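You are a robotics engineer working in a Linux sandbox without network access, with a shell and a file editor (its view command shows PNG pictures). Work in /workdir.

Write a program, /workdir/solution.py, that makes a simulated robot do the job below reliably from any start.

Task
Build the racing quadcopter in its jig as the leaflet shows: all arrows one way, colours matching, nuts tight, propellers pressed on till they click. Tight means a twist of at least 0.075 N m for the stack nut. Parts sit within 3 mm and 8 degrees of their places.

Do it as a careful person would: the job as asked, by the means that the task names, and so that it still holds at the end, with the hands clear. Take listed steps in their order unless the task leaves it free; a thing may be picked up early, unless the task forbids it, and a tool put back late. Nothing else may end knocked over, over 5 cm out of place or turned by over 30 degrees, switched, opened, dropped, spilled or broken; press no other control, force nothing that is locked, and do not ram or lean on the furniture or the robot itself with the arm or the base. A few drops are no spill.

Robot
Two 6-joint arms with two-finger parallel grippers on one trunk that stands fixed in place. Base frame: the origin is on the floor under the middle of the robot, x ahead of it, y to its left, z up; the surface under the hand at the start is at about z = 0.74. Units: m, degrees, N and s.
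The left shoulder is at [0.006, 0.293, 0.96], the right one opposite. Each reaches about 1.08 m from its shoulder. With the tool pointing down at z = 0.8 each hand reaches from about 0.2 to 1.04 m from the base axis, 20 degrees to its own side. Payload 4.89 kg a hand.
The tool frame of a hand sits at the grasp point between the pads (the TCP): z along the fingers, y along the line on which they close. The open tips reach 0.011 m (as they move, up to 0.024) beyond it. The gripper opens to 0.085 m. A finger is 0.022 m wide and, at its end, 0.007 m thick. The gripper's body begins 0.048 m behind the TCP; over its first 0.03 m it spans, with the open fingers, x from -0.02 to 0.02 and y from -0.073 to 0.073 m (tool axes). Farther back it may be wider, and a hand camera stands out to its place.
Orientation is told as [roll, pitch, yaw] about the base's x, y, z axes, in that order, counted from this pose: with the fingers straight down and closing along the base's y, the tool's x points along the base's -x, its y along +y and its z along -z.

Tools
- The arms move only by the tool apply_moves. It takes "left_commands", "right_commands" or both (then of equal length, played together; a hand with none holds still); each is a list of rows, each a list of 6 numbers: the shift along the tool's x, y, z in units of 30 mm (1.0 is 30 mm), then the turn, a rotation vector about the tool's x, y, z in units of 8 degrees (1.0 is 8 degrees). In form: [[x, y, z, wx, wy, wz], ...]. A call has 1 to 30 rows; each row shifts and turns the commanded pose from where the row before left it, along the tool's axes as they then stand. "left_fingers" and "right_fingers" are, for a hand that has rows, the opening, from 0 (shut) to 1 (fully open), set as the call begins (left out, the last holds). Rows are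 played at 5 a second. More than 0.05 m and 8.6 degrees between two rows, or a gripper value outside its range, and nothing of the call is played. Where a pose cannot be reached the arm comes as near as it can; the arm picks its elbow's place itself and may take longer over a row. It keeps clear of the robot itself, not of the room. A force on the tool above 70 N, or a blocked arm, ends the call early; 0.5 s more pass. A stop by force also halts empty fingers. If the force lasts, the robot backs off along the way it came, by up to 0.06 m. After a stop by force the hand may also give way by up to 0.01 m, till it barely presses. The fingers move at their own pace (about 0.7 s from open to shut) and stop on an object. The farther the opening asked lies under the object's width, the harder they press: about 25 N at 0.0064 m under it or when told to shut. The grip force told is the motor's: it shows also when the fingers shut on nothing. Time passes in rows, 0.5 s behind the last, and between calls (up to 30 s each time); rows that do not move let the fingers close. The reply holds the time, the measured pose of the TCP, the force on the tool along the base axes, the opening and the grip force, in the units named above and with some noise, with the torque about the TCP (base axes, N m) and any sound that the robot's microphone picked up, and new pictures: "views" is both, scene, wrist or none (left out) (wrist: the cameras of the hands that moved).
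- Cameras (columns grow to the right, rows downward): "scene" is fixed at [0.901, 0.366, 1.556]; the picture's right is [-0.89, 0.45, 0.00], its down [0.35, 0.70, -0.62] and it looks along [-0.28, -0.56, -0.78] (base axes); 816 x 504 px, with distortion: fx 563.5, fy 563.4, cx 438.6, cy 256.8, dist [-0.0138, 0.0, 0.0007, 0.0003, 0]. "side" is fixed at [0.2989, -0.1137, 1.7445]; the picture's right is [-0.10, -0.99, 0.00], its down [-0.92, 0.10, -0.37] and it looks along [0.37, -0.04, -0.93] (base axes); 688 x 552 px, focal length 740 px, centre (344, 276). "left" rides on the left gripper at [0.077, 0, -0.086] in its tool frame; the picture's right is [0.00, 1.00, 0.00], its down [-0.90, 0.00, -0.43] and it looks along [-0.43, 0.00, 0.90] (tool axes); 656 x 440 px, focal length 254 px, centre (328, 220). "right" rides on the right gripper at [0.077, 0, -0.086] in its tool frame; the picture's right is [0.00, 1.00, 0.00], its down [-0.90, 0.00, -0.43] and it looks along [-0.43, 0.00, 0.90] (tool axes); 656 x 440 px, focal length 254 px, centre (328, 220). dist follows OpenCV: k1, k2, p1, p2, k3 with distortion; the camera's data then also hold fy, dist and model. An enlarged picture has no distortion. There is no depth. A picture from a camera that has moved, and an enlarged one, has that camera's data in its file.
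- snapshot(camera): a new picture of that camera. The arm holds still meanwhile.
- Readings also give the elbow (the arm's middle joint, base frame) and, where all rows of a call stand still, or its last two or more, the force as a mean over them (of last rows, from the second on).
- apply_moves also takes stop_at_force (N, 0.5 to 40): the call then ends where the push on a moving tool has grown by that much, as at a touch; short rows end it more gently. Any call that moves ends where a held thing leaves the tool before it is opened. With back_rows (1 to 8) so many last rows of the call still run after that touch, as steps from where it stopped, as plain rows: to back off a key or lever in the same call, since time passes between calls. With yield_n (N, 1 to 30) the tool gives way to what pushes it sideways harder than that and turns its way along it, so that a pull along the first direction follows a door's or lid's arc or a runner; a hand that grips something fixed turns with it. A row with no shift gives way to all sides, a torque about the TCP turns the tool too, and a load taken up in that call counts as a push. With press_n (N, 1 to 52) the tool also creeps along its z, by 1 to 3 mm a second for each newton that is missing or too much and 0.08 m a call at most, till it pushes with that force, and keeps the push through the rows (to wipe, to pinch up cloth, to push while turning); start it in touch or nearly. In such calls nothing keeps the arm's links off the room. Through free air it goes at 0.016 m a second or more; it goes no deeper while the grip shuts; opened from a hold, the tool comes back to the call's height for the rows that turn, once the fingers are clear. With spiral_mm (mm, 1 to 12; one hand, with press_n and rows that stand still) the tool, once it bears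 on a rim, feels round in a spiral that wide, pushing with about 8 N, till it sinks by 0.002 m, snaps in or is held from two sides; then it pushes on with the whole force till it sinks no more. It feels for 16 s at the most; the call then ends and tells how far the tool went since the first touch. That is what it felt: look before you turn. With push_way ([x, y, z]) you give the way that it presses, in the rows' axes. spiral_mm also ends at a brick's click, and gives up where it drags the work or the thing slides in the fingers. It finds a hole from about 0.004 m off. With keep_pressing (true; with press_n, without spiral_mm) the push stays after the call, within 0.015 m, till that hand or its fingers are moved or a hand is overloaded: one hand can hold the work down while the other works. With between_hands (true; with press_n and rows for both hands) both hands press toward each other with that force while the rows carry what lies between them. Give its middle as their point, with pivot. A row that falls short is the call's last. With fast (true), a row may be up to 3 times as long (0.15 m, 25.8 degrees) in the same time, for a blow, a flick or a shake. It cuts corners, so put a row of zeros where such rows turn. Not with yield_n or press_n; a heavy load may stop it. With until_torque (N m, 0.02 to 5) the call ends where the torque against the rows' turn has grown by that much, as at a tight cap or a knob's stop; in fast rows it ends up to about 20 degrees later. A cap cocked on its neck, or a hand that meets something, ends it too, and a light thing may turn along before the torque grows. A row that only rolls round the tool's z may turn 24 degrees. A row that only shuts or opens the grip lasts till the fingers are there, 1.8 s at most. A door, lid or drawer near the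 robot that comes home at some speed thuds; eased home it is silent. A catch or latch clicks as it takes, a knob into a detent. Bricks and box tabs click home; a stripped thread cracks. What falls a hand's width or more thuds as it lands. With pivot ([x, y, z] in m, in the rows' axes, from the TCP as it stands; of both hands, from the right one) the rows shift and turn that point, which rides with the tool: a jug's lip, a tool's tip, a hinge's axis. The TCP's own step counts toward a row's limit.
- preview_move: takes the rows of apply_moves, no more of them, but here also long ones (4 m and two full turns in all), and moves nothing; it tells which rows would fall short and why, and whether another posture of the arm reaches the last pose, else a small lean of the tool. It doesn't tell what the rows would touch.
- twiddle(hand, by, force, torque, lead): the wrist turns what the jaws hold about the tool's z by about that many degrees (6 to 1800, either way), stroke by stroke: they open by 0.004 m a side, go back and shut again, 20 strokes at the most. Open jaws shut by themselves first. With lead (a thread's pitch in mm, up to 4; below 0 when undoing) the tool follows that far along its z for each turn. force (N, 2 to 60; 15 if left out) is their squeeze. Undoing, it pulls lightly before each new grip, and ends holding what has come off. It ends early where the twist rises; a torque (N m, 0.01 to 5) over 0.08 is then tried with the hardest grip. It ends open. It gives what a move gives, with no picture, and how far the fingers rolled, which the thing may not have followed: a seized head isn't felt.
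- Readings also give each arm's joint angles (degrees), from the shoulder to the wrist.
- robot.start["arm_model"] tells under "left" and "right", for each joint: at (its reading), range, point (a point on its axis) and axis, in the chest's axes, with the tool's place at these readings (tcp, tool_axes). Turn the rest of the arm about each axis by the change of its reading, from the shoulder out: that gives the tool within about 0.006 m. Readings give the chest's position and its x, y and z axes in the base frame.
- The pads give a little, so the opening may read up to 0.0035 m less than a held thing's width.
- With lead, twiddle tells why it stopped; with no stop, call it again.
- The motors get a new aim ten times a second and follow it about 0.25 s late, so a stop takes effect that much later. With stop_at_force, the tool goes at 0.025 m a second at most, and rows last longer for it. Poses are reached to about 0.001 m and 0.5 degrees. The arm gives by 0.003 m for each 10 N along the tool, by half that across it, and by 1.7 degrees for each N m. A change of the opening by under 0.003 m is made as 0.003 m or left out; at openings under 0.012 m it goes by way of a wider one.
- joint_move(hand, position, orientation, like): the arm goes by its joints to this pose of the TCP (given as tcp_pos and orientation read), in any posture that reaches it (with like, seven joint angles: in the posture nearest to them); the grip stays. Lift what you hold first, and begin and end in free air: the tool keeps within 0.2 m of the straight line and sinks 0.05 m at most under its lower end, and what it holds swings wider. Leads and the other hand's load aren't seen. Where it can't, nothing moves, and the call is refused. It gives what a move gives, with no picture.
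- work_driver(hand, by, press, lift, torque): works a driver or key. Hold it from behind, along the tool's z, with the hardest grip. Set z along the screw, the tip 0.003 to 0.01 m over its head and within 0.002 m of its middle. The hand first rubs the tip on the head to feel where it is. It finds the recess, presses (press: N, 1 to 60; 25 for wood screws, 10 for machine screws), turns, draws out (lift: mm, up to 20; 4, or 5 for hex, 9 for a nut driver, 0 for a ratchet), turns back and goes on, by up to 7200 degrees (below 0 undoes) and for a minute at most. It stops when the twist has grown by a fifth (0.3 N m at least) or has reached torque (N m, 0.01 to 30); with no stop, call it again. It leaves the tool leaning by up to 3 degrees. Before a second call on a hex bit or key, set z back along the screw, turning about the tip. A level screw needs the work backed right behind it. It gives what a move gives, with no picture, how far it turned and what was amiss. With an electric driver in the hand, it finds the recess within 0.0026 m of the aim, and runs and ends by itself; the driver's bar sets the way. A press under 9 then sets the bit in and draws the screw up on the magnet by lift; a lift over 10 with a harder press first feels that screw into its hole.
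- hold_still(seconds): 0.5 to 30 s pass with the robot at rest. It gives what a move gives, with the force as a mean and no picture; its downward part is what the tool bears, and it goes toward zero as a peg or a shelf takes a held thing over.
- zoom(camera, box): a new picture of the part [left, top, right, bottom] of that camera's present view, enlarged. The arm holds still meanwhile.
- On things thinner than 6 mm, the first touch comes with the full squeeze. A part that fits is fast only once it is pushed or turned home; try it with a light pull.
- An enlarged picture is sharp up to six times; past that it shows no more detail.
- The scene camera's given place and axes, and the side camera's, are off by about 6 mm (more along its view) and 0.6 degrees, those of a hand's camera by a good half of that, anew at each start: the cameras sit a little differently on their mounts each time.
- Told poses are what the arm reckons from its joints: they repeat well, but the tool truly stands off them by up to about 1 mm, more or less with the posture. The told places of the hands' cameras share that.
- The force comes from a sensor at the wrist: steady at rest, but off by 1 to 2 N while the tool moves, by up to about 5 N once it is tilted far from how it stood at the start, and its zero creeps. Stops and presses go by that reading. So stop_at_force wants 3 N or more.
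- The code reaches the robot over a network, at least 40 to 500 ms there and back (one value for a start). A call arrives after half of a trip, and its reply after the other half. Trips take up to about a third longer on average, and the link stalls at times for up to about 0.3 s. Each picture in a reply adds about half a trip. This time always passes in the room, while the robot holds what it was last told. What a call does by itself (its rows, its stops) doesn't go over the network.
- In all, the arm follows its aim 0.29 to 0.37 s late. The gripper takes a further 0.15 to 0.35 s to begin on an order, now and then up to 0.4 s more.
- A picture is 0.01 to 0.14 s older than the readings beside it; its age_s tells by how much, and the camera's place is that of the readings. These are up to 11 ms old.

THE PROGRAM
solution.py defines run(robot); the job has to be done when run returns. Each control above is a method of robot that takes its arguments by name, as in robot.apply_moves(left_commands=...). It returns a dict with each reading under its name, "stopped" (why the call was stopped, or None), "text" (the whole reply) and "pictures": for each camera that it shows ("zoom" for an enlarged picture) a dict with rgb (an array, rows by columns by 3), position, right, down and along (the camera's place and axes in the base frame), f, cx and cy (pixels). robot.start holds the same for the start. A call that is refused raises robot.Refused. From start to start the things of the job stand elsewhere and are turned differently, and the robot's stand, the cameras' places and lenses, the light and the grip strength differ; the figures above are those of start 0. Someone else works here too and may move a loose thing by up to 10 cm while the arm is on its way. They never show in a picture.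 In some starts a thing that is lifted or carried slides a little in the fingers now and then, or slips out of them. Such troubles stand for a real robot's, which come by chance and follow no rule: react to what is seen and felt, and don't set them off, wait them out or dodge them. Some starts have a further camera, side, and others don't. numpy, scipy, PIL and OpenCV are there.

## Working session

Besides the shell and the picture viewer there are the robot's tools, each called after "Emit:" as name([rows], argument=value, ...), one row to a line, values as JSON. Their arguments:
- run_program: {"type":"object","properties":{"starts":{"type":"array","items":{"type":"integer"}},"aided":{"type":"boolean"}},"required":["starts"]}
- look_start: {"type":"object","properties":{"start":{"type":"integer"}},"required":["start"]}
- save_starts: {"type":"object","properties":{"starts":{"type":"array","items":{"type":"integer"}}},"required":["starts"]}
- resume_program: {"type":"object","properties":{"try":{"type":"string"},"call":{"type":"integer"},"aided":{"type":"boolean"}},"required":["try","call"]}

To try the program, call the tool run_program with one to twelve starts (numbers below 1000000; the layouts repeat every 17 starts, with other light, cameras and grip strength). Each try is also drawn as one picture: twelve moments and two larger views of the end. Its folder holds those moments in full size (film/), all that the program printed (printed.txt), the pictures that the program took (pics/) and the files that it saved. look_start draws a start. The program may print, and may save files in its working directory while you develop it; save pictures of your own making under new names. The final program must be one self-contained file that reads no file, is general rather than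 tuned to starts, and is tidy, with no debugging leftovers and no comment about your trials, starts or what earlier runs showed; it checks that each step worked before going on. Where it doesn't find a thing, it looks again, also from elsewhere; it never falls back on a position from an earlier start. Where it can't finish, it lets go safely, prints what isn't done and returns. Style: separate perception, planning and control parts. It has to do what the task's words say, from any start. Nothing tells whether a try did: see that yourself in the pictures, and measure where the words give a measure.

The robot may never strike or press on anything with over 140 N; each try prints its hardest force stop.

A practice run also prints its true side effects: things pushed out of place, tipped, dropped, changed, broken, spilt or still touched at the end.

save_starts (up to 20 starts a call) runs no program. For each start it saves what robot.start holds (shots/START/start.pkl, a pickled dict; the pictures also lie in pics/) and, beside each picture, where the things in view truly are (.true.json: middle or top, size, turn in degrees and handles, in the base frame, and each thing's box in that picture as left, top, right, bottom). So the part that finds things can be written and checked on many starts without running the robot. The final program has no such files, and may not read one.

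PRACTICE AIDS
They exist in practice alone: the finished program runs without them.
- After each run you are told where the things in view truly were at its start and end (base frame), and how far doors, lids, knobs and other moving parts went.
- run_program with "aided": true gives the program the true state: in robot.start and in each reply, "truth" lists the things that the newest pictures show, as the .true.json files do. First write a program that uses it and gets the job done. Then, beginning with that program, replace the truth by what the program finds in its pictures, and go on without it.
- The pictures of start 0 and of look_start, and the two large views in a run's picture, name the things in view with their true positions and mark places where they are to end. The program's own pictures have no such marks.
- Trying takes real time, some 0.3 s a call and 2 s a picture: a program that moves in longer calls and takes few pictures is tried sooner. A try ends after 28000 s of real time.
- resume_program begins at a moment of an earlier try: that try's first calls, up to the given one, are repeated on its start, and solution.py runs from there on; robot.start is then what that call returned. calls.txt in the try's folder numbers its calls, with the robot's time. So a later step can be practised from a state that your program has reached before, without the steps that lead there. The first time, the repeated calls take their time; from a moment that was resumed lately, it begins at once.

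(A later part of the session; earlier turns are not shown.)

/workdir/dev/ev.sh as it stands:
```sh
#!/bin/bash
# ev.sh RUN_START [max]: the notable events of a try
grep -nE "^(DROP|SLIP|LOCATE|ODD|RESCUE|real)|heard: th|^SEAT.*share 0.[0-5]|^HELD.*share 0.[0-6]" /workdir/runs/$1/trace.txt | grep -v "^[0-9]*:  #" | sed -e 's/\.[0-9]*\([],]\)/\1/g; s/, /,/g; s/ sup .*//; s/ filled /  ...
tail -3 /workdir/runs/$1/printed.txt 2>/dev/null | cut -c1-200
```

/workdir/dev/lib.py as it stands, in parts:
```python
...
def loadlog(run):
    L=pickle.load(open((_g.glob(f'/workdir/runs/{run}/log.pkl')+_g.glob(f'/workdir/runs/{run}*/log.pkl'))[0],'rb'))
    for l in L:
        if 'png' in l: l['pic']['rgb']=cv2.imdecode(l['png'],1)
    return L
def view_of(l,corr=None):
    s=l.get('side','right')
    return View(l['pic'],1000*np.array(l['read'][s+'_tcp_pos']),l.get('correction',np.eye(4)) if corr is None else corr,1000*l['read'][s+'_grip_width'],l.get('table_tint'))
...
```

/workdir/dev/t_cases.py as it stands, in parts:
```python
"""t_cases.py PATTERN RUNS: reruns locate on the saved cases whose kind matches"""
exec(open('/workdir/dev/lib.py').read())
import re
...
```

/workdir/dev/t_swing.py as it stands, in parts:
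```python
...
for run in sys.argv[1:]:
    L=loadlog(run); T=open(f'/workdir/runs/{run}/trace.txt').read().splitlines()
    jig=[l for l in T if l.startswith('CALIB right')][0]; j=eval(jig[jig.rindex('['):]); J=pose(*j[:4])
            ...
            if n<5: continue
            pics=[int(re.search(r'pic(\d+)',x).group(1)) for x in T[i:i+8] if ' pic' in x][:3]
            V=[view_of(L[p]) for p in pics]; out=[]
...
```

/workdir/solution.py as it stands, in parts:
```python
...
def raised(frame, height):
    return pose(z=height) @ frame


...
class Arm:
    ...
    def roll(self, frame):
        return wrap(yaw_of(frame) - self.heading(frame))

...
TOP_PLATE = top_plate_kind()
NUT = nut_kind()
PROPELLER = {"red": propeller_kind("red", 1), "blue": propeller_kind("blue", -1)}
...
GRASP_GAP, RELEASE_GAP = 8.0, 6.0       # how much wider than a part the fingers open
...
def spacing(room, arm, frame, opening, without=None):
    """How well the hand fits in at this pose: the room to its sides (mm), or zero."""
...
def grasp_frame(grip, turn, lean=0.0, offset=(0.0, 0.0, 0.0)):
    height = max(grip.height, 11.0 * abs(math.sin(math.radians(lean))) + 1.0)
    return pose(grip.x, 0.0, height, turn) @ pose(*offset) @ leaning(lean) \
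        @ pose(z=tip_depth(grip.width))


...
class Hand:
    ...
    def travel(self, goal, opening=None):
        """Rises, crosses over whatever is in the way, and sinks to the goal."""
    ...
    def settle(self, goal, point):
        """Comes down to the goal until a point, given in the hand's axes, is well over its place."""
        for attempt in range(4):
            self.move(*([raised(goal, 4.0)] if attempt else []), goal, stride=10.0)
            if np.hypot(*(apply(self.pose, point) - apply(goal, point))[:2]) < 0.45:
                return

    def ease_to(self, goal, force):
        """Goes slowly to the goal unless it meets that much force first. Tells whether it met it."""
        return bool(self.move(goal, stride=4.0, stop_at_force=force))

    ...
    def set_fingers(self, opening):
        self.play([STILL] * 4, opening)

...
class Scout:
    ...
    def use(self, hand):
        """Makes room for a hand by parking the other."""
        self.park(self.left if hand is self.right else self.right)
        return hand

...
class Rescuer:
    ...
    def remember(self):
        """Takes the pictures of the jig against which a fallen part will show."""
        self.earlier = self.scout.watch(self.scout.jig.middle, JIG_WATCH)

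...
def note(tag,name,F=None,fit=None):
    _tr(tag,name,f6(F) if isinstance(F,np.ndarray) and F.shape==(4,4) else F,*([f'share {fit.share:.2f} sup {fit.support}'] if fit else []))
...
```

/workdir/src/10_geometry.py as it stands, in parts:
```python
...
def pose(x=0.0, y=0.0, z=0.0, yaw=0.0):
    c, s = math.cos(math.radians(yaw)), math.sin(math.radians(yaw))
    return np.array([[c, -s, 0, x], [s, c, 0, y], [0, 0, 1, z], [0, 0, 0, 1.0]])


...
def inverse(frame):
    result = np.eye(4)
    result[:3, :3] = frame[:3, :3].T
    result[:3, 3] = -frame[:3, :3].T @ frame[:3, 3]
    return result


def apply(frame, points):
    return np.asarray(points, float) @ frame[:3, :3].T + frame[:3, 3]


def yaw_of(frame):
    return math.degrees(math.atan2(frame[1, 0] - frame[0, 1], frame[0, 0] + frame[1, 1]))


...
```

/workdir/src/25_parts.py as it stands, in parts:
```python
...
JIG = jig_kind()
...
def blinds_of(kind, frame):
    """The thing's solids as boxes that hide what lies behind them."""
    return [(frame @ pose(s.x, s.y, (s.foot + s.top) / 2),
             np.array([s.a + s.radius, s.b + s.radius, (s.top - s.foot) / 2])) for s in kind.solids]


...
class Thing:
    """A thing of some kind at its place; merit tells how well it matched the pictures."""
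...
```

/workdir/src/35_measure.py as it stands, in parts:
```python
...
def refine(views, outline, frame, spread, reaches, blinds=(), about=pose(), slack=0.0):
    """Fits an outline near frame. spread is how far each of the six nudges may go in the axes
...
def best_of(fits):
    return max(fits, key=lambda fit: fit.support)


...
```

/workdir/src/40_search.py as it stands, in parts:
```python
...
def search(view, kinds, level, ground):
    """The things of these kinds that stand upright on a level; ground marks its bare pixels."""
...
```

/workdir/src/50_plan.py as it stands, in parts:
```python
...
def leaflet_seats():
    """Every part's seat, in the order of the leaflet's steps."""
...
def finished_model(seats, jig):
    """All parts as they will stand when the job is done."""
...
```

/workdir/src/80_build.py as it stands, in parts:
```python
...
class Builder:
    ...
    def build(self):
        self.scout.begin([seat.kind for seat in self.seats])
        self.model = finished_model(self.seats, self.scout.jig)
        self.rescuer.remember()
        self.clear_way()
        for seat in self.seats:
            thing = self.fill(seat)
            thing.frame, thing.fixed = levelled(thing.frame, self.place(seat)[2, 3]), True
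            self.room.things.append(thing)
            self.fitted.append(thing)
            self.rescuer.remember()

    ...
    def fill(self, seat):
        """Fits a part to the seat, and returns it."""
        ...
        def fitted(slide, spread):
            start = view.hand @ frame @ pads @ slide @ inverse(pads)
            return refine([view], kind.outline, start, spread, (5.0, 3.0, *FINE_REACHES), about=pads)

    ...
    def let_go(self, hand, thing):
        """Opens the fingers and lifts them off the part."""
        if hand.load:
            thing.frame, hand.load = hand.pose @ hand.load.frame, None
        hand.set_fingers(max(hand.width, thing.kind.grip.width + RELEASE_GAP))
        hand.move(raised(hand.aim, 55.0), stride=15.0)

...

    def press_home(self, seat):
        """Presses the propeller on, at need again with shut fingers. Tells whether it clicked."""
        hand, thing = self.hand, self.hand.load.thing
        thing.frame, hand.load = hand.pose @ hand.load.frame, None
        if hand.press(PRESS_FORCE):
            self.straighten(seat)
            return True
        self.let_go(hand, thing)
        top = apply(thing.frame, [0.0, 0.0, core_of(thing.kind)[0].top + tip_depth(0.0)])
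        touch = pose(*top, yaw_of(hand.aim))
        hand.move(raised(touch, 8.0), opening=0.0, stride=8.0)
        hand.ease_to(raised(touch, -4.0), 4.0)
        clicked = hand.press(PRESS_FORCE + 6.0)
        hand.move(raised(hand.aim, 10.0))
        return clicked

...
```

```bash
cd /workdir; for s in 42 48 49 50; do echo == $s; dev/ev.sh 028_start$s 20; grep -E "^(CALIB right|STRAIGHT|RETIGHT)" runs/028_start$s/trace.txt | cut -c1-150; grep -c "^SEAT" runs/028_start$s/trace.txt; done; grep -B6 -A5 -m1 STRAIGHT runs/028_start42/trace.txt | cut -c1-190
```

```text
== 42
256:LOCATE blue motor arm [791,37,737,-48,-0,-0] tilt 0 e 0.51 f 0.96 b 0.00 s 0.89
774:real 2619
CALIB right 5 0.98 [-0.17, -1.59, -2.38, 0.18, -0.1, -0.25] [665.01, -181.92, 739.77, -102.61, 0.0, 0.0]
RETIGHT ['fingers rolled: 1.0', 'strokes: 2', 'stopped: the twist at the wrist rose to the torque asked for']
RETIGHT ['fingers rolled: 1.0', 'strokes: 2', 'stopped: the twist at the wrist rose to the torque asked for']
RETIGHT ['fingers rolled: 1.0', 'strokes: 2', 'stopped: the twist at the wrist rose to the torque asked for']
RETIGHT ['fingers rolled: 0.0', 'strokes: 2', 'stopped: the twist at the wrist rose to the torque asked for']
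STRAIGHT red motor arm 3.9 2.9
STRAIGHT blue motor arm 0.4 0.0
STRAIGHT red motor arm 2.4 2.4
STRAIGHT blue motor arm -0.2 0.0
20
== 48
771:real 2549
CALIB right 5 0.98 [1.92, 0.71, -5.71, 0.02, -0.2, 0.3] [664.29, -181.18, 739.67, -102.86, 0.0, 0.0]
RETIGHT ['fingers rolled: 1.0', 'strokes: 2', 'stopped: the twist at the wrist rose to the torque asked for']
RETIGHT ['fingers rolled: 1.0', 'strokes: 2', 'stopped: the twist at the wrist rose to the torque asked for']
RETIGHT ['fingers rolled: 1.0', 'strokes: 2', 'stopped: the twist at the wrist rose to the torque asked for']
RETIGHT ['fingers rolled: 1.0', 'strokes: 2', 'stopped: the twist at the wrist rose to the torque asked for']
STRAIGHT red motor arm 0.6 0.0
STRAIGHT blue motor arm 1.0 0.9
STRAIGHT red motor arm 1.8 2.0
STRAIGHT blue motor arm 1.0 0.6
20
== 49
258:SLIP red motor arm [898,46,788,163,-0,-0]
266:LOCATE red motor arm [698,-152,771,125,86,-88] tilt 124 e -0.40 f -0.72 b 0.18 s 0.20
271:ODD red motor arm [[819,64],[944,395],[934,-24],[859,283],[799,295],[915,270],[669,304],[741,337],[870,333],[811,344],[926,321
279:LOCATE red motor arm [891,52,737,171,0,-0] tilt 0 e 0.46 f 0.97 b 0.00 s 0.87
838:real 2745
CALIB right 5 0.98 [1.1, 0.45, 2.91, 0.02, 0.13, 0.15] [664.3, -180.23, 739.17, -102.63, 0.0, 0.0]
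RETIGHT ['fingers rolled: 1.0', 'strokes: 2', 'stopped: the twist at the wrist rose to the torque asked for']
RETIGHT ['fingers rolled: 1.0', 'strokes: 2', 'stopped: the twist at the wrist rose to the torque asked for']
RETIGHT ['fingers rolled: 1.0', 'strokes: 2', 'stopped: the twist at the wrist rose to the torque asked for']
RETIGHT ['fingers rolled: 0.0', 'strokes: 2', 'stopped: the twist at the wrist rose to the torque asked for']
STRAIGHT red motor arm 2.6 2.0
STRAIGHT blue motor arm 1.4 1.3
STRAIGHT red motor arm 2.4 2.6
STRAIGHT blue motor arm 1.7 1.8
20
== 50
800:real 2372
CALIB right 5 0.99 [-2.8, -2.99, 1.91, 0.07, 0.27, 0.1] [664.12, -181.27, 739.67, -102.32, 0.0, 0.0]
RETIGHT ['fingers rolled: 1.0', 'strokes: 2', 'stopped: the twist at the wrist rose to the torque asked for']
RETIGHT ['fingers rolled: 1.0', 'strokes: 2', 'stopped: the twist at the wrist rose to the torque asked for']
RETIGHT ['fingers rolled: 1.0', 'strokes: 2', 'stopped: the twist at the wrist rose to the torque asked for']
RETIGHT ['fingers rolled: 1.0', 'strokes: 2', 'stopped: the twist at the wrist rose to the torque asked for']
STRAIGHT red motor arm 1.2 0.8
STRAIGHT blue motor arm -0.8 -0.5
STRAIGHT red motor arm 0.8 0.7
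STRAIGHT blue motor arm 0.3 -0.1
20
  #508 t=1436.3 apply r 8 {'press_n': 26.0} p=[722.0, -276.4, 811.9] o=[-0.5, -0.2, 29.8] F=[-7.8, 1.3, 26.1] w=16.0 g=28.7 heard: snap
  #509 t=1437.9 apply r 4  p=[721.9, -276.5, 811.9] o=[-0.4, -0.4, 29.8] F=[-0.5, 1.6, 7.7] w=16.0 g=28.7
  #510 t=1439.4 apply r 4  p=[721.7, -276.5, 811.9] o=[-0.5, -0.3, 29.8] F=[-0.2, -0.3, 3.9] w=16.0 g=28.5
  #511 t=1441.0 apply r 4  p=[721.7, -276.5, 811.9] o=[-0.5, -0.2, 29.8] F=[-1.6, -0.1, 2.4] w=16.0 g=28.8
  #512 t=1442.5 apply r 4  p=[721.7, -276.4, 811.9] o=[-0.4, -0.2, 29.8] F=[-1.2, 0.1, 0.0] w=16.0 g=29.0
  #513 t=1443.5 apply r 1 {'stop_at_force': 7.0} p=[724.2, -274.9, 811.8] o=[-0.4, 0.0, 30.2] F=[-3.4, -1.5, 0.6] w=16.0 g=28.8
STRAIGHT red motor arm 3.9 2.9
  #514 t=1445.2 apply r 4 {'right_fingers': 0.258} p=[724.2, -274.9, 811.8] o=[-0.4, -0.1, 30.1] F=[-1.4, -0.1, -0.6] w=21.5 g=0.0
  #515 t=1446.9 apply r 4  p=[724.3, -275.0, 866.6] o=[-0.4, -0.1, 30.1] F=[-1.4, -0.1, -0.8] w=21.8 g=0.2
  #516 pic163 right f=659.7
SEAT red propeller [0.33, -0.06, 0.23, 1.59, 0.77, 0.75] share 0.98 sup 140
  #517 t=1449.7 apply r 9 {'right_fingers': 1.0} p=[753.7, -33.4, 941.1] o=[-0.4, 16.8, -0.3] F=[-1.9, -0.2, 0.6] w=85.0 g=0.0
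```

```bash
cd /workdir
cat > dev/t_yaw.py <<'E'
exec(open('/workdir/dev/lib.py').read())
import re
for run in sys.argv[1:]:
    L=loadlog(run); T=open(f'/workdir/runs/{run}/trace.txt').read().splitlines()
    jig=[l for l in T if l.startswith('CALIB right')][0]; j=eval(jig[jig.rindex('['):]); J=pose(*j[:4])
    seats=leaflet_seats(); model=finished_model(seats,Thing(JIG,J,fixed=True)); n=0; out=[]
    for i,l in enumerate(T):
        if l.startswith('SEAT'):
            n+=1
            if n not in (1,5,6,10,12,13,14,15,16,20): continue
            pics=[int(re.search(r'pic(\d+)',x).group(1)) for x in T[i:i+8] if ' pic' in x][:3]
            V=[view_of(L[p]) for p in pics]
            t=model[0]; bl=[b for m in model[1:n] for b in blinds_of(m.kind,m.frame)]
            if n>=12: t=model[11]; bl=[b for m in model[12:n] for b in blinds_of(m.kind,m.frame)]
            f=best_of(refine(V,t.kind.outline,t.frame@pose(yaw=s),[.5,.5,.3,0,0,1.5],(2,1.4,1,.7,.6),bl,pose(),0.2) for s in (-1,0,1))
            g=refine(V,JIG.outline,J,[.5,.5,.3,0,0,1.5],(2,1.4,1,.7,.6),[b for m in model[:n] for b in blinds_of(m.kind,m.frame)],pose(),0.2)
            out.append(f'{n}:{yaw_of(inverse(t.frame)@f.frame):.1f}/{yaw_of(inverse(J)@g.frame):.1f}')
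    print(run,j[3],*out)
E
python3 dev/t_yaw.py 028_start42 028_start48 028_start49 028_start50 027_start52 027_start44 027_start46 027_start43
```

```text
028_start42 -102.61 1:0.1/0.0 5:0.1/0.0 6:0.5/0.0 10:-0.0/0.0 12:-0.2/0.0 13:0.6/0.0 14:0.7/0.0 15:-1.5/-0.1 16:1.6/-0.0 20:0.9/0.0
028_start48 -102.86 1:0.1/0.0 5:-0.1/-0.0 6:0.0/-0.0 10:-0.1/-0.0 12:-0.1/0.0 13:-0.0/-0.0 14:0.4/-0.0 15:-0.4/-0.0 16:-0.3/-0.1 20:1.5/0.0
028_start49 -102.63 1:0.7/-0.0 5:-0.1/-0.1 6:-0.2/-0.1 10:-0.4/-0.1 12:-0.2/-0.1 13:0.5/-0.1 14:-0.5/-0.1 15:-0.4/-0.2 16:-0.0/-0.1 20:0.1/0.0
028_start50 -102.32 1:0.1/-0.0 5:0.8/0.0 6:0.4/0.0 10:0.4/0.0 12:0.7/-0.1 13:1.4/-0.0 14:-0.6/-0.0 15:-0.7/-0.1 16:0.8/0.0 20:1.5/0.0
027_start52 -102.33 1:0.2/0.0 5:-0.6/0.0 6:-0.2/0.0 10:-0.1/-0.0 12:0.2/0.0 13:1.4/0.0 14:-0.5/-0.0 15:0.7/0.0 16:-0.0/-0.0 20:0.5/-0.0
027_start44 -102.48 1:-0.2/-0.0 5:0.2/-0.0 6:-0.1/0.0 10:-0.3/-0.0 12:-0.2/-0.0 13:-1.2/-0.0 14:-0.9/-0.0 15:0.8/-0.1 16:-0.4/-0.1 20:0.7/-0.0
027_start46 -102.83 1:0.1/0.0 5:-0.4/-0.0 6:-0.1/-0.0 10:-0.1/-0.0 12:-0.5/-0.0 13:-0.2/-0.0 14:-0.2/0.0 15:-1.0/-0.1 16:1.0/-0.0 20:1.1/0.0
027_start43 -102.77 1:0.2/0.1 5:-0.0/-0.0 6:0.2/-0.0 10:0.1/-0.1 12:0.3/-0.0 13:0.3/0.0 14:-0.5/-0.1 15:-0.0/-0.0 16:0.0/-0.0 20:0.7/-0.0
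```

```bash
cd /workdir && cat > dev/t_yaw.py <<'E'
exec(open('/workdir/dev/lib.py').read())
import re
for run in sys.argv[1:]:
    L=loadlog(run); T=open(f'/workdir/runs/{run}/trace.txt').read().splitlines()
    jig=[l for l in T if l.startswith('CALIB right')][0]; j=eval(jig[jig.rindex('['):]); J=pose(*j[:4])
    seats=leaflet_seats(); model=finished_model(seats,Thing(JIG,J,fixed=True)); n=0; print(run)
    for i,l in enumerate(T):
        if l.startswith('SEAT'):
            n+=1
            if n<12: continue
            pics=[int(re.search(r'pic(\d+)',x).group(1)) for x in T[i:i+8] if ' pic' in x][:3]
            V=[view_of(L[p]) for p in pics]; out=[]
            for k in range(5):
                t=model[k]; bl=[b for m in model[:n] if m is not t for b in blinds_of(m.kind,m.frame)]; a=pose(20.*(k>0))
                f=best_of(refine(V,t.kind.outline,t.frame@a@pose(yaw=s)@inverse(a),[.5,.5,.3,0,0,1.5],(2,1.4,1,.7,.6),bl,a,0.2) for s in (-2,-1,0,1,2))
                E=inverse(t.frame)@f.frame
                out.append(f'{apply(E,[110.3,0,0])[1]:5.1f}' if k else f'plate {yaw_of(E):4.1f} ({1.92*yaw_of(E):4.1f} mm) xy {E[0,3]:4.1f} {E[1,3]:4.1f} | motors')
            print('  ',n,*out)
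E
python3 dev/t_yaw.py 028_start42 028_start48 028_start49 028_start50
```

```text
028_start42
   12 plate -0.1 (-0.2 mm) xy -0.1 -0.2 | motors  -0.8   1.2   0.5   1.6
   13 plate  1.3 ( 2.4 mm) xy  0.4 -0.7 | motors  -1.1   0.4   0.1   3.4
   14 plate  1.7 ( 3.2 mm) xy  0.3 -0.5 | motors  -1.5  -0.4  -0.6   2.7
   15 plate -1.1 (-2.0 mm) xy  0.2 -0.8 | motors  -4.1  -2.1  -2.1   0.9
   16 plate  1.7 ( 3.3 mm) xy  0.1 -0.6 | motors  -2.5  -1.0  -1.0   0.9
   17 plate  2.1 ( 4.0 mm) xy  0.2  0.1 | motors  -0.6  -0.7  -2.4   0.4
   18 plate  1.0 ( 2.0 mm) xy -0.0 -0.5 | motors  -0.6   0.4  -2.3   0.2
   19 plate  0.6 ( 1.2 mm) xy  0.2 -0.5 | motors  -0.6   0.4   0.7   0.4
   20 plate  1.3 ( 2.6 mm) xy  0.2 -0.4 | motors  -0.1   0.3   0.5   0.5
028_start48
   12 plate -0.1 (-0.2 mm) xy -0.3  0.4 | motors  -0.2  -1.0  -1.1   0.1
   13 plate -0.2 (-0.3 mm) xy  0.2 -0.2 | motors  -1.5  -0.9  -1.7   2.6
   14 plate  0.7 ( 1.3 mm) xy -0.0  0.3 | motors  -1.9  -0.7  -3.6   0.3
   15 plate  0.2 ( 0.3 mm) xy -0.6 -0.2 | motors  -1.9   0.3  -4.1   0.2
   16 plate -0.0 (-0.0 mm) xy  0.2  0.5 | motors  -1.2   0.3  -5.2   0.9
   17 plate  0.3 ( 0.5 mm) xy  0.3  0.8 | motors   1.0  -0.5  -2.1  -1.3
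   18 plate -0.1 (-0.2 mm) xy  0.2  0.5 | motors   0.6  -0.2  -2.1  -0.9
   19 plate  0.2 ( 0.4 mm) xy -0.3  0.3 | motors   0.2  -0.1  -0.2  -1.0
   20 plate  0.8 ( 1.6 mm) xy -0.3  0.0 | motors   0.9  -0.4  -0.1   0.2
028_start49
   12 plate -0.8 (-1.6 mm) xy -0.4  0.7 | motors   0.7  -0.4  -2.0  -1.2
   13 plate  0.1 ( 0.3 mm) xy  0.4  0.0 | motors   0.2  -0.4  -1.7   0.4
   14 plate  0.1 ( 0.2 mm) xy -0.0  0.2 | motors   0.2   0.5  -3.0  -0.3
   15 plate -0.5 (-0.9 mm) xy -0.3 -0.2 | motors   0.7  -0.4  -3.7  -0.3
   16 plate  0.2 ( 0.4 mm) xy  0.5  0.3 | motors  -0.0   0.1  -4.5  -1.5
   17 plate  0.3 ( 0.5 mm) xy  0.2  0.2 | motors   0.2  -1.8  -2.3  -1.7
   18 plate  0.3 ( 0.6 mm) xy  0.5  0.1 | motors   0.2  -0.2  -2.2  -1.9
   19 plate  0.3 ( 0.5 mm) xy  0.1 -0.2 | motors   0.2  -0.6  -0.3  -1.5
   20 plate  0.6 ( 1.1 mm) xy -0.1  0.2 | motors   0.3  -0.3  -0.5  -0.4
028_start50
   12 plate  0.1 ( 0.1 mm) xy  0.1 -0.8 | motors   0.1   0.1   0.9   0.3
   13 plate  0.7 ( 1.4 mm) xy  0.1 -0.7 | motors   0.1   3.2   0.6   0.7
   14 plate -0.9 (-1.7 mm) xy -0.1 -0.7 | motors  -1.8   2.9  -1.1   0.7
   15 plate -0.2 (-0.4 mm) xy -0.4 -0.5 | motors  -1.4   0.8   0.5   1.9
   16 plate  1.9 ( 3.6 mm) xy  0.4  0.2 | motors  -0.2   2.7   0.4   1.8
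   17 plate  1.1 ( 2.1 mm) xy -0.2 -0.5 | motors   0.1   1.5  -0.2  -0.0
   18 plate  1.5 ( 2.9 mm) xy -0.1 -0.1 | motors  -0.2   0.8  -0.2  -0.4
   19 plate  0.6 ( 1.2 mm) xy -0.2 -0.6 | motors   0.1   1.5   1.0   1.5
   20 plate  1.7 ( 3.2 mm) xy  0.1  0.4 | motors  -0.1   0.9   0.9  -0.3
```

```bash
cd /workdir && python3 - <<'E'
def sub(f,old,new):
    s=open(f).read(); assert s.count(old)==1,(f,old,s.count(old)); open(f,'w').write(s.replace(old,new))
sub('src/80_build.py','''        for seat in self.seats:
            thing = self.fill(seat)
''','''        for seat in self.seats:
            if seat.kind in PROPELLER.values() and self.fitted[-1].kind is NUT:
                self.square_up()
            thing = self.fill(seat)
''')
sub('src/80_build.py','''    def press_home(self, seat):''','''    def square_up(self):
        """Pinches the top plate square, as turning the nuts drags the stack round in the jig."""
        hand, grip = self.scout.use(self.hand), TOP_PLATE.grip
        plate = next(thing for thing in self.model if thing.kind is TOP_PLATE)
        goals = [plate.frame @ grasp_frame(grip, turn, offset=(0.0, 0.0, 5.0)) for turn in grip.turns]
        goal = min(goals, key=lambda frame: abs(hand.arm.roll(frame)))
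        if spacing(self.room, hand.arm, goal, grip.width + GRASP_GAP):
            hand.travel(raised(goal, 40.0), grip.width + GRASP_GAP)
            hand.settle(raised(goal, 12.0), np.zeros(3))
            if not hand.ease_to(goal, 5.0):
                hand.set_fingers(0.0)
            note("SQUARE", "", inverse(goal) @ hand.pose)
            self.let_go(hand, plate)
            self.rescuer.remember()

    def press_home(self, seat):''')
E
python3 dev/build.py; awk 'length>100' solution.py | wc -l;  awk 'length>105' solution.py | wc -l; awk 'length>100 {print FILENAME":"FNR": "length}' src/*.py | wc -l; which black ruff flake8 pycodestyle pyflakes
```

```text
built 2453 lines
unused: ['motor_arm_kind'] []
83
22
90which: no black in (/usr/local/sbin:/usr/local/bin:/usr/sbin:/usr/bin:/sbin:/bin)
which: no ruff in (/usr/local/sbin:/usr/local/bin:/usr/sbin:/usr/bin:/sbin:/bin)
which: no flake8 in (/usr/local/sbin:/usr/local/bin:/usr/sbin:/usr/bin:/sbin:/bin)
which: no pycodestyle in (/usr/local/sbin:/usr/local/bin:/usr/sbin:/usr/bin:/sbin:/bin)
which: no pyflakes in (/usr/local/sbin:/usr/local/bin:/usr/sbin:/usr/bin:/sbin:/bin)
```

```bash
cd /workdir && awk 'length>100 && !/^ *note\(/ {print substr(FILENAME,5,2)":"FNR":"$0}' src/*.py
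```

```text
15:109:        joints = [apply(inverse(plane) @ frame, [0, 0, 160.0]), outer, inner + 20.0 * unit(inner - outer),
25:57:        rims = picked(rims, self.shape(rims.points + 0.5 * np.cross(rims.tangents, [0, 0, 1.0])) > 0.2)
25:65:        axes = [np.arange(low - 1.0, high + 1.0, gap) for low, high in zip(corners.min(0), corners.max(0))]
25:79:    return np.hypot(np.maximum(x, 0), np.maximum(y, 0)) + np.minimum(np.maximum(x, y), 0) - solid.radius
25:107:    return [Hold(pose(x, 0.0, z, turn) @ pose(x=offset), width) for turn in turns for offset in offsets]
25:154:    pieces = [moved(chain(corners, 0.0, 2.6), pose(yaw=turn)) for corners in rim for turn in (0, 180)]
25:162:    solids = [block(-27, 27, 27, 0, 2.6), block(-52, 52, 13, 0, 2.6), block(29.5, 48, 10.6, 2.6, 25.2),
25:172:    marks = [moved(patch(9.3, 0, 1.96, 1.96, MOTOR_TOP, EITHER, gap=1.0), pose(MOTOR_AT, 0, 0, turn))
25:187:                pinches(MOTOR_AT, 15.0, 28.0, ANY_TURN) + pinches(70.0, 2.3, 15.0, (0, 180), (-9, 9)),
25:195:    pieces += [patch(0, y, 13.05, 0.55, 8.0, DARKER, gap=4.0) for y in (-24.05, -18.05, 18.05, 24.05)]
25:197:                Grip(0.0, 54.0, 1.0, SQUARE_TURNS), pinches(0.0, 4.0, 54.0, SQUARE_TURNS, ALONG_EDGE),
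25:207:                pinches(0.0, 7.0, 24.0, SQUARE_TURNS) + pinches(0.0, 1.0, 54.0, (0, 180), ALONG_EDGE),
25:216:                Grip(0.0, 54.0, 2.0, SQUARE_TURNS), pinches(0.0, 12.0, 54.0, SQUARE_TURNS, ALONG_EDGE),
25:222:    pieces = [circle(0, 0, 12.0, 2.75, DARKER, count=32), circle(0, 0, 11.9, 6.05, side=FAR, count=32),
25:226:                pinches(0.0, 6.0, 12.4, ANY_TURN) + end_pinches(12.0), bores([(0, 0)], 2.75, DARKER, 32))
25:230:    pieces = [circle(0, 0, 13.0, 2.73, DARKER, count=32), circle(0, 0, 13.0, 7.62, side=FAR, count=40),
25:235:                bores([(0, 0)], 2.73, DARKER, 32) + bores([(0, 0)], 5.2), [drum(0, 0, 5.3, 0, 3), drum(0, 0, 7.8, 3, 13)])
25:255:                Grip(0.0, 15.9, 2.5, (0, 180)), pinches(0.0, 6.2, 15.9, (0, 180)) + end_pinches(12.4),
25:256:                bores([(0, 0)], 2.7, DARKER, 48) + bores([(0, 0)], 7.9, EITHER, 48), solids[:1], blades)
25:280:    return apply(frame, [(s.x + i * (s.a + s.radius + margin), s.y + j * (s.b + s.radius + margin), z)
35:27:    values, met = fit_edges([Sighting(view, outline, blinds) for view in views], frames, spread[free],
35:29:    return Fit(frame @ about @ steps(values)[0], float(met.mean()), int(met.sum() - 1.5 * (~met).sum()))
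45:26:    """The long lines at which the bare table steps into shade: each an outward normal and offset."""
45:42:        chosen = points[keep & (np.abs(pixels @ across - rho) < 1.5) & (np.abs(darker @ across) > 0.9), :2]
45:97:        points = points[(self.strange | ~self.seen)[self.cells(points)] | (points[:, 2] > self.table + 90.0)]
45:106:        self.clutter |= cv2.dilate(np.uint8(self.strange | ~self.seen | (self.tall > 0)), disc(3)) > 0
45:110:        found = [thing for view in views for thing in search(view, PARTS, self.table, bare_table(view))
45:129:            explained[inside] |= (bare_table(view) | silhouettes(view, self.things, 4.0))[rows, columns]
45:162:        _, _, sizes, middles = cv2.connectedComponentsWithStats(np.uint8(self.strange & ~self.clutter))
45:166:                      key=lambda place: math.dist(place, near[:2]) + 200.0 * beside_clutter[self.cells(place)])
47:28:    change = cv2.blur(now - np.clip(now, cv2.erode(before, square), cv2.dilate(before, square)), (3, 3))
47:33:                      np.interp(light, (-1.0, -0.5, -0.15, -0.08, 0.08, 0.16), (0.6, 0, -0.1, -0.7, -0.7, 1)))
47:38:    slices = [(thing.frame[2, 3] + z, apply(thing.frame, [(*corner, z) for corner in rim_of(solid)]))
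47:49:    """How much the pixels of some pictures speak for a stray; earlier ones show the place without."""
47:56:            self.floor += np.max([solid.top * (beside(solid, local) < -3.0) for solid in JIG.solids], axis=0)
47:81:                                      self.room.table + np.arange(3.0, 110.0, 3.0)), -1).reshape(-1, 3)
47:105:                corners = apply(frame, [(*corner, z) for corner in rim_of(solid) for z in solid[-2:]])
47:106:                cv2.fillConvexPoly(mask, cv2.convexHull(np.int32(8 * view.project(corners))), 1, shift=3)
47:109:        return 4.0 * (total / len(self.layers) / kind.surface[2] - self.sunk(apply(frame, kind.surface[0])).mean())
47:138:                          Rotation.from_quat(chance.normal(size=(count, 4))), chance.choice(places, count))
47:140:    for kept, points, shift, turn in ((300, 70, 3.5, 12.0), (70, 200, 1.8, 7.0), (24, 600, 0.8, 3.5)):
47:182:    """A part of this kind that is new within half of a point, or None. It may be on one of the seats."""
47:205:        before = refine(earlier, kind.all_round, best.frame, spread / 6, STRAY_REACHES[3:], blinds, about, 0.7)
50:12:                        for offset in ((0, 0, 0), (6, 0, 0), (-6, 0, 0), (0, 2.5, 1.5), (0, -2.5, 1.5),
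50:67:    """Poses from start to goal that lift the points, given in the hand's axes, over what is between."""
50:93:    """A pose with the camera looking at the target from as near to the offset as there is room for."""
50:97:    return next((frame for frame in frames if is_open(room, arm, frame)), eye_pose(home, target, 0.0))
50:147:    """The ways in which a part can be taken at all, the best first: each an arm and a hand's pose."""
50:168:                if spacing(room, arm, spot @ frame, thing.kind.grip.width + GRASP_GAP, thing) >= 4.0:
55:8:# How far the finger tips pass the middle of a hold, and the pads stand aside: each with how poor it is.
55:41:                least = left[SETTING_LEANS[:, 2, :3] @ offset + hand_low > part_low].min(initial=999.0)
55:42:                options.append((max(least - 8.0, 0.0) / 14.0 + (tilt / 50.0) ** 2 + roll + off_middle
55:55:        return all(thing.kind.shape(apply(inverse(thing.frame) @ hand, hand_skin(round(opening)))).min()
55:79:    """The hand's pose in which a pinched stray meets a free part of the table, as upright as can be."""
55:93:                hand = pose(x, y, room.table + lifts[index], arm.heading(pose(x, y)) + roll) @ turned
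60:70:        self.aim = self.aim @ nudge(error if reply["stopped"] or np.abs(error).max() > 1.5 else error / 2)
60:114:        """Comes down to the goal until a point, given in the hand's axes, is well over its place."""
60:121:        """Goes slowly to the goal unless it meets that much force first. Tells whether it met it."""
70:81:        for x, y in ((650, -200), (650, -400), (650, 0), (500, -200), (800, -200), (500, -400), (500, 0)):
70:106:            frames = (pose(*middle, heading) @ leaning(-back) @ pose(yaw=yaw) @ leaning(share * lean)
70:108:                      for back in (0, 12, 24, 36) for height in (155.0, 200.0) for share in (1.0, 0.4))
70:136:        return [view for hand in (self.left, self.right) for view in self.tile_views(self.use(hand), shift)]
70:150:        return [self.look_down(hand, point[0] + ahead, point[1], TILE_HALF, 360.0) for ahead in (-70.0, 70.0)]
75:38:            self.room.map_strange(self.scout.look_around(near) if shift is None else self.scout.survey(shift))
75:55:        """Makes a stray a loose part again. Should it lie on one of the seats, it is returned instead."""
75:69:        """Tries to move a stray to a free spot, as upright as can be. Tells whether it did not slip."""
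80:81:        """The loose parts of a kind, the nearest first; doubtful ones only where there are no others."""
80:87:        return sorted((thing for thing in things if thing.merit >= min(SURE_MERIT, things[0].merit)),
80:98:                return grasp.turn if self.take(self.scout.use(self.hand), thing, grasp.frame) else None
80:107:        """Moves a part to where it can be taken in the room as it will be. Tells whether it tried."""
80:109:        plan = plan_shift(later, self.hand.arm, thing, any_grasps(self.room, list(hands), thing), place)
80:142:        fit = refine([view], kind.outline, thing.frame, [5, 5, 0.05, 0, 0, 5 if kind.symmetry else 0],
80:162:            hand.move(raised(goal, 22.0 if kind is BOTTOM_PLATE else core_of(kind)[0].top + 4.0), stride=20.0)
80:169:                    hand.load = Load(thing, pose(y=-apply(held, [grip.x, 0.0, 0.0])[1]) @ held, grip.width)
80:181:        fit = refine([view], kind.outline, view.hand @ frame, [1.5, 1.5, 0.05, 0, 0, 2 if kind.symmetry else 0],
80:195:            return refine([view], kind.outline, start, spread, (5.0, 3.0, *FINE_REACHES), about=pads)
80:213:        fit = best_of(refine([view], carrier.kind.outline, carrier.frame @ pose(20.0, yaw=swing) @ pose(-20.0),
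80:238:            return apply(self.carrier(seat).frame, [(x, y, z) for x, y in SCREWS for z in (35.0, 56.0)])
80:244:        """Brings the part in the hand onto its seat, makes it fast and lets go. Tells whether it did."""
80:293:        goals = [plate.frame @ grasp_frame(grip, turn, offset=(0.0, 0.0, 5.0)) for turn in grip.turns]
80:333:        view = self.hand.look(np.concatenate([extent_of(kind, place, 6.0), self.surroundings(seat)]))
80:335:        fit = best_of(refine([view], kind.outline, start, spread, (3.0, *FINE_REACHES), self.room.blinds(),
80:336:                             pose(kind.grip.x)) for start in (place, levelled(thing.frame, place[2, 3])))
```

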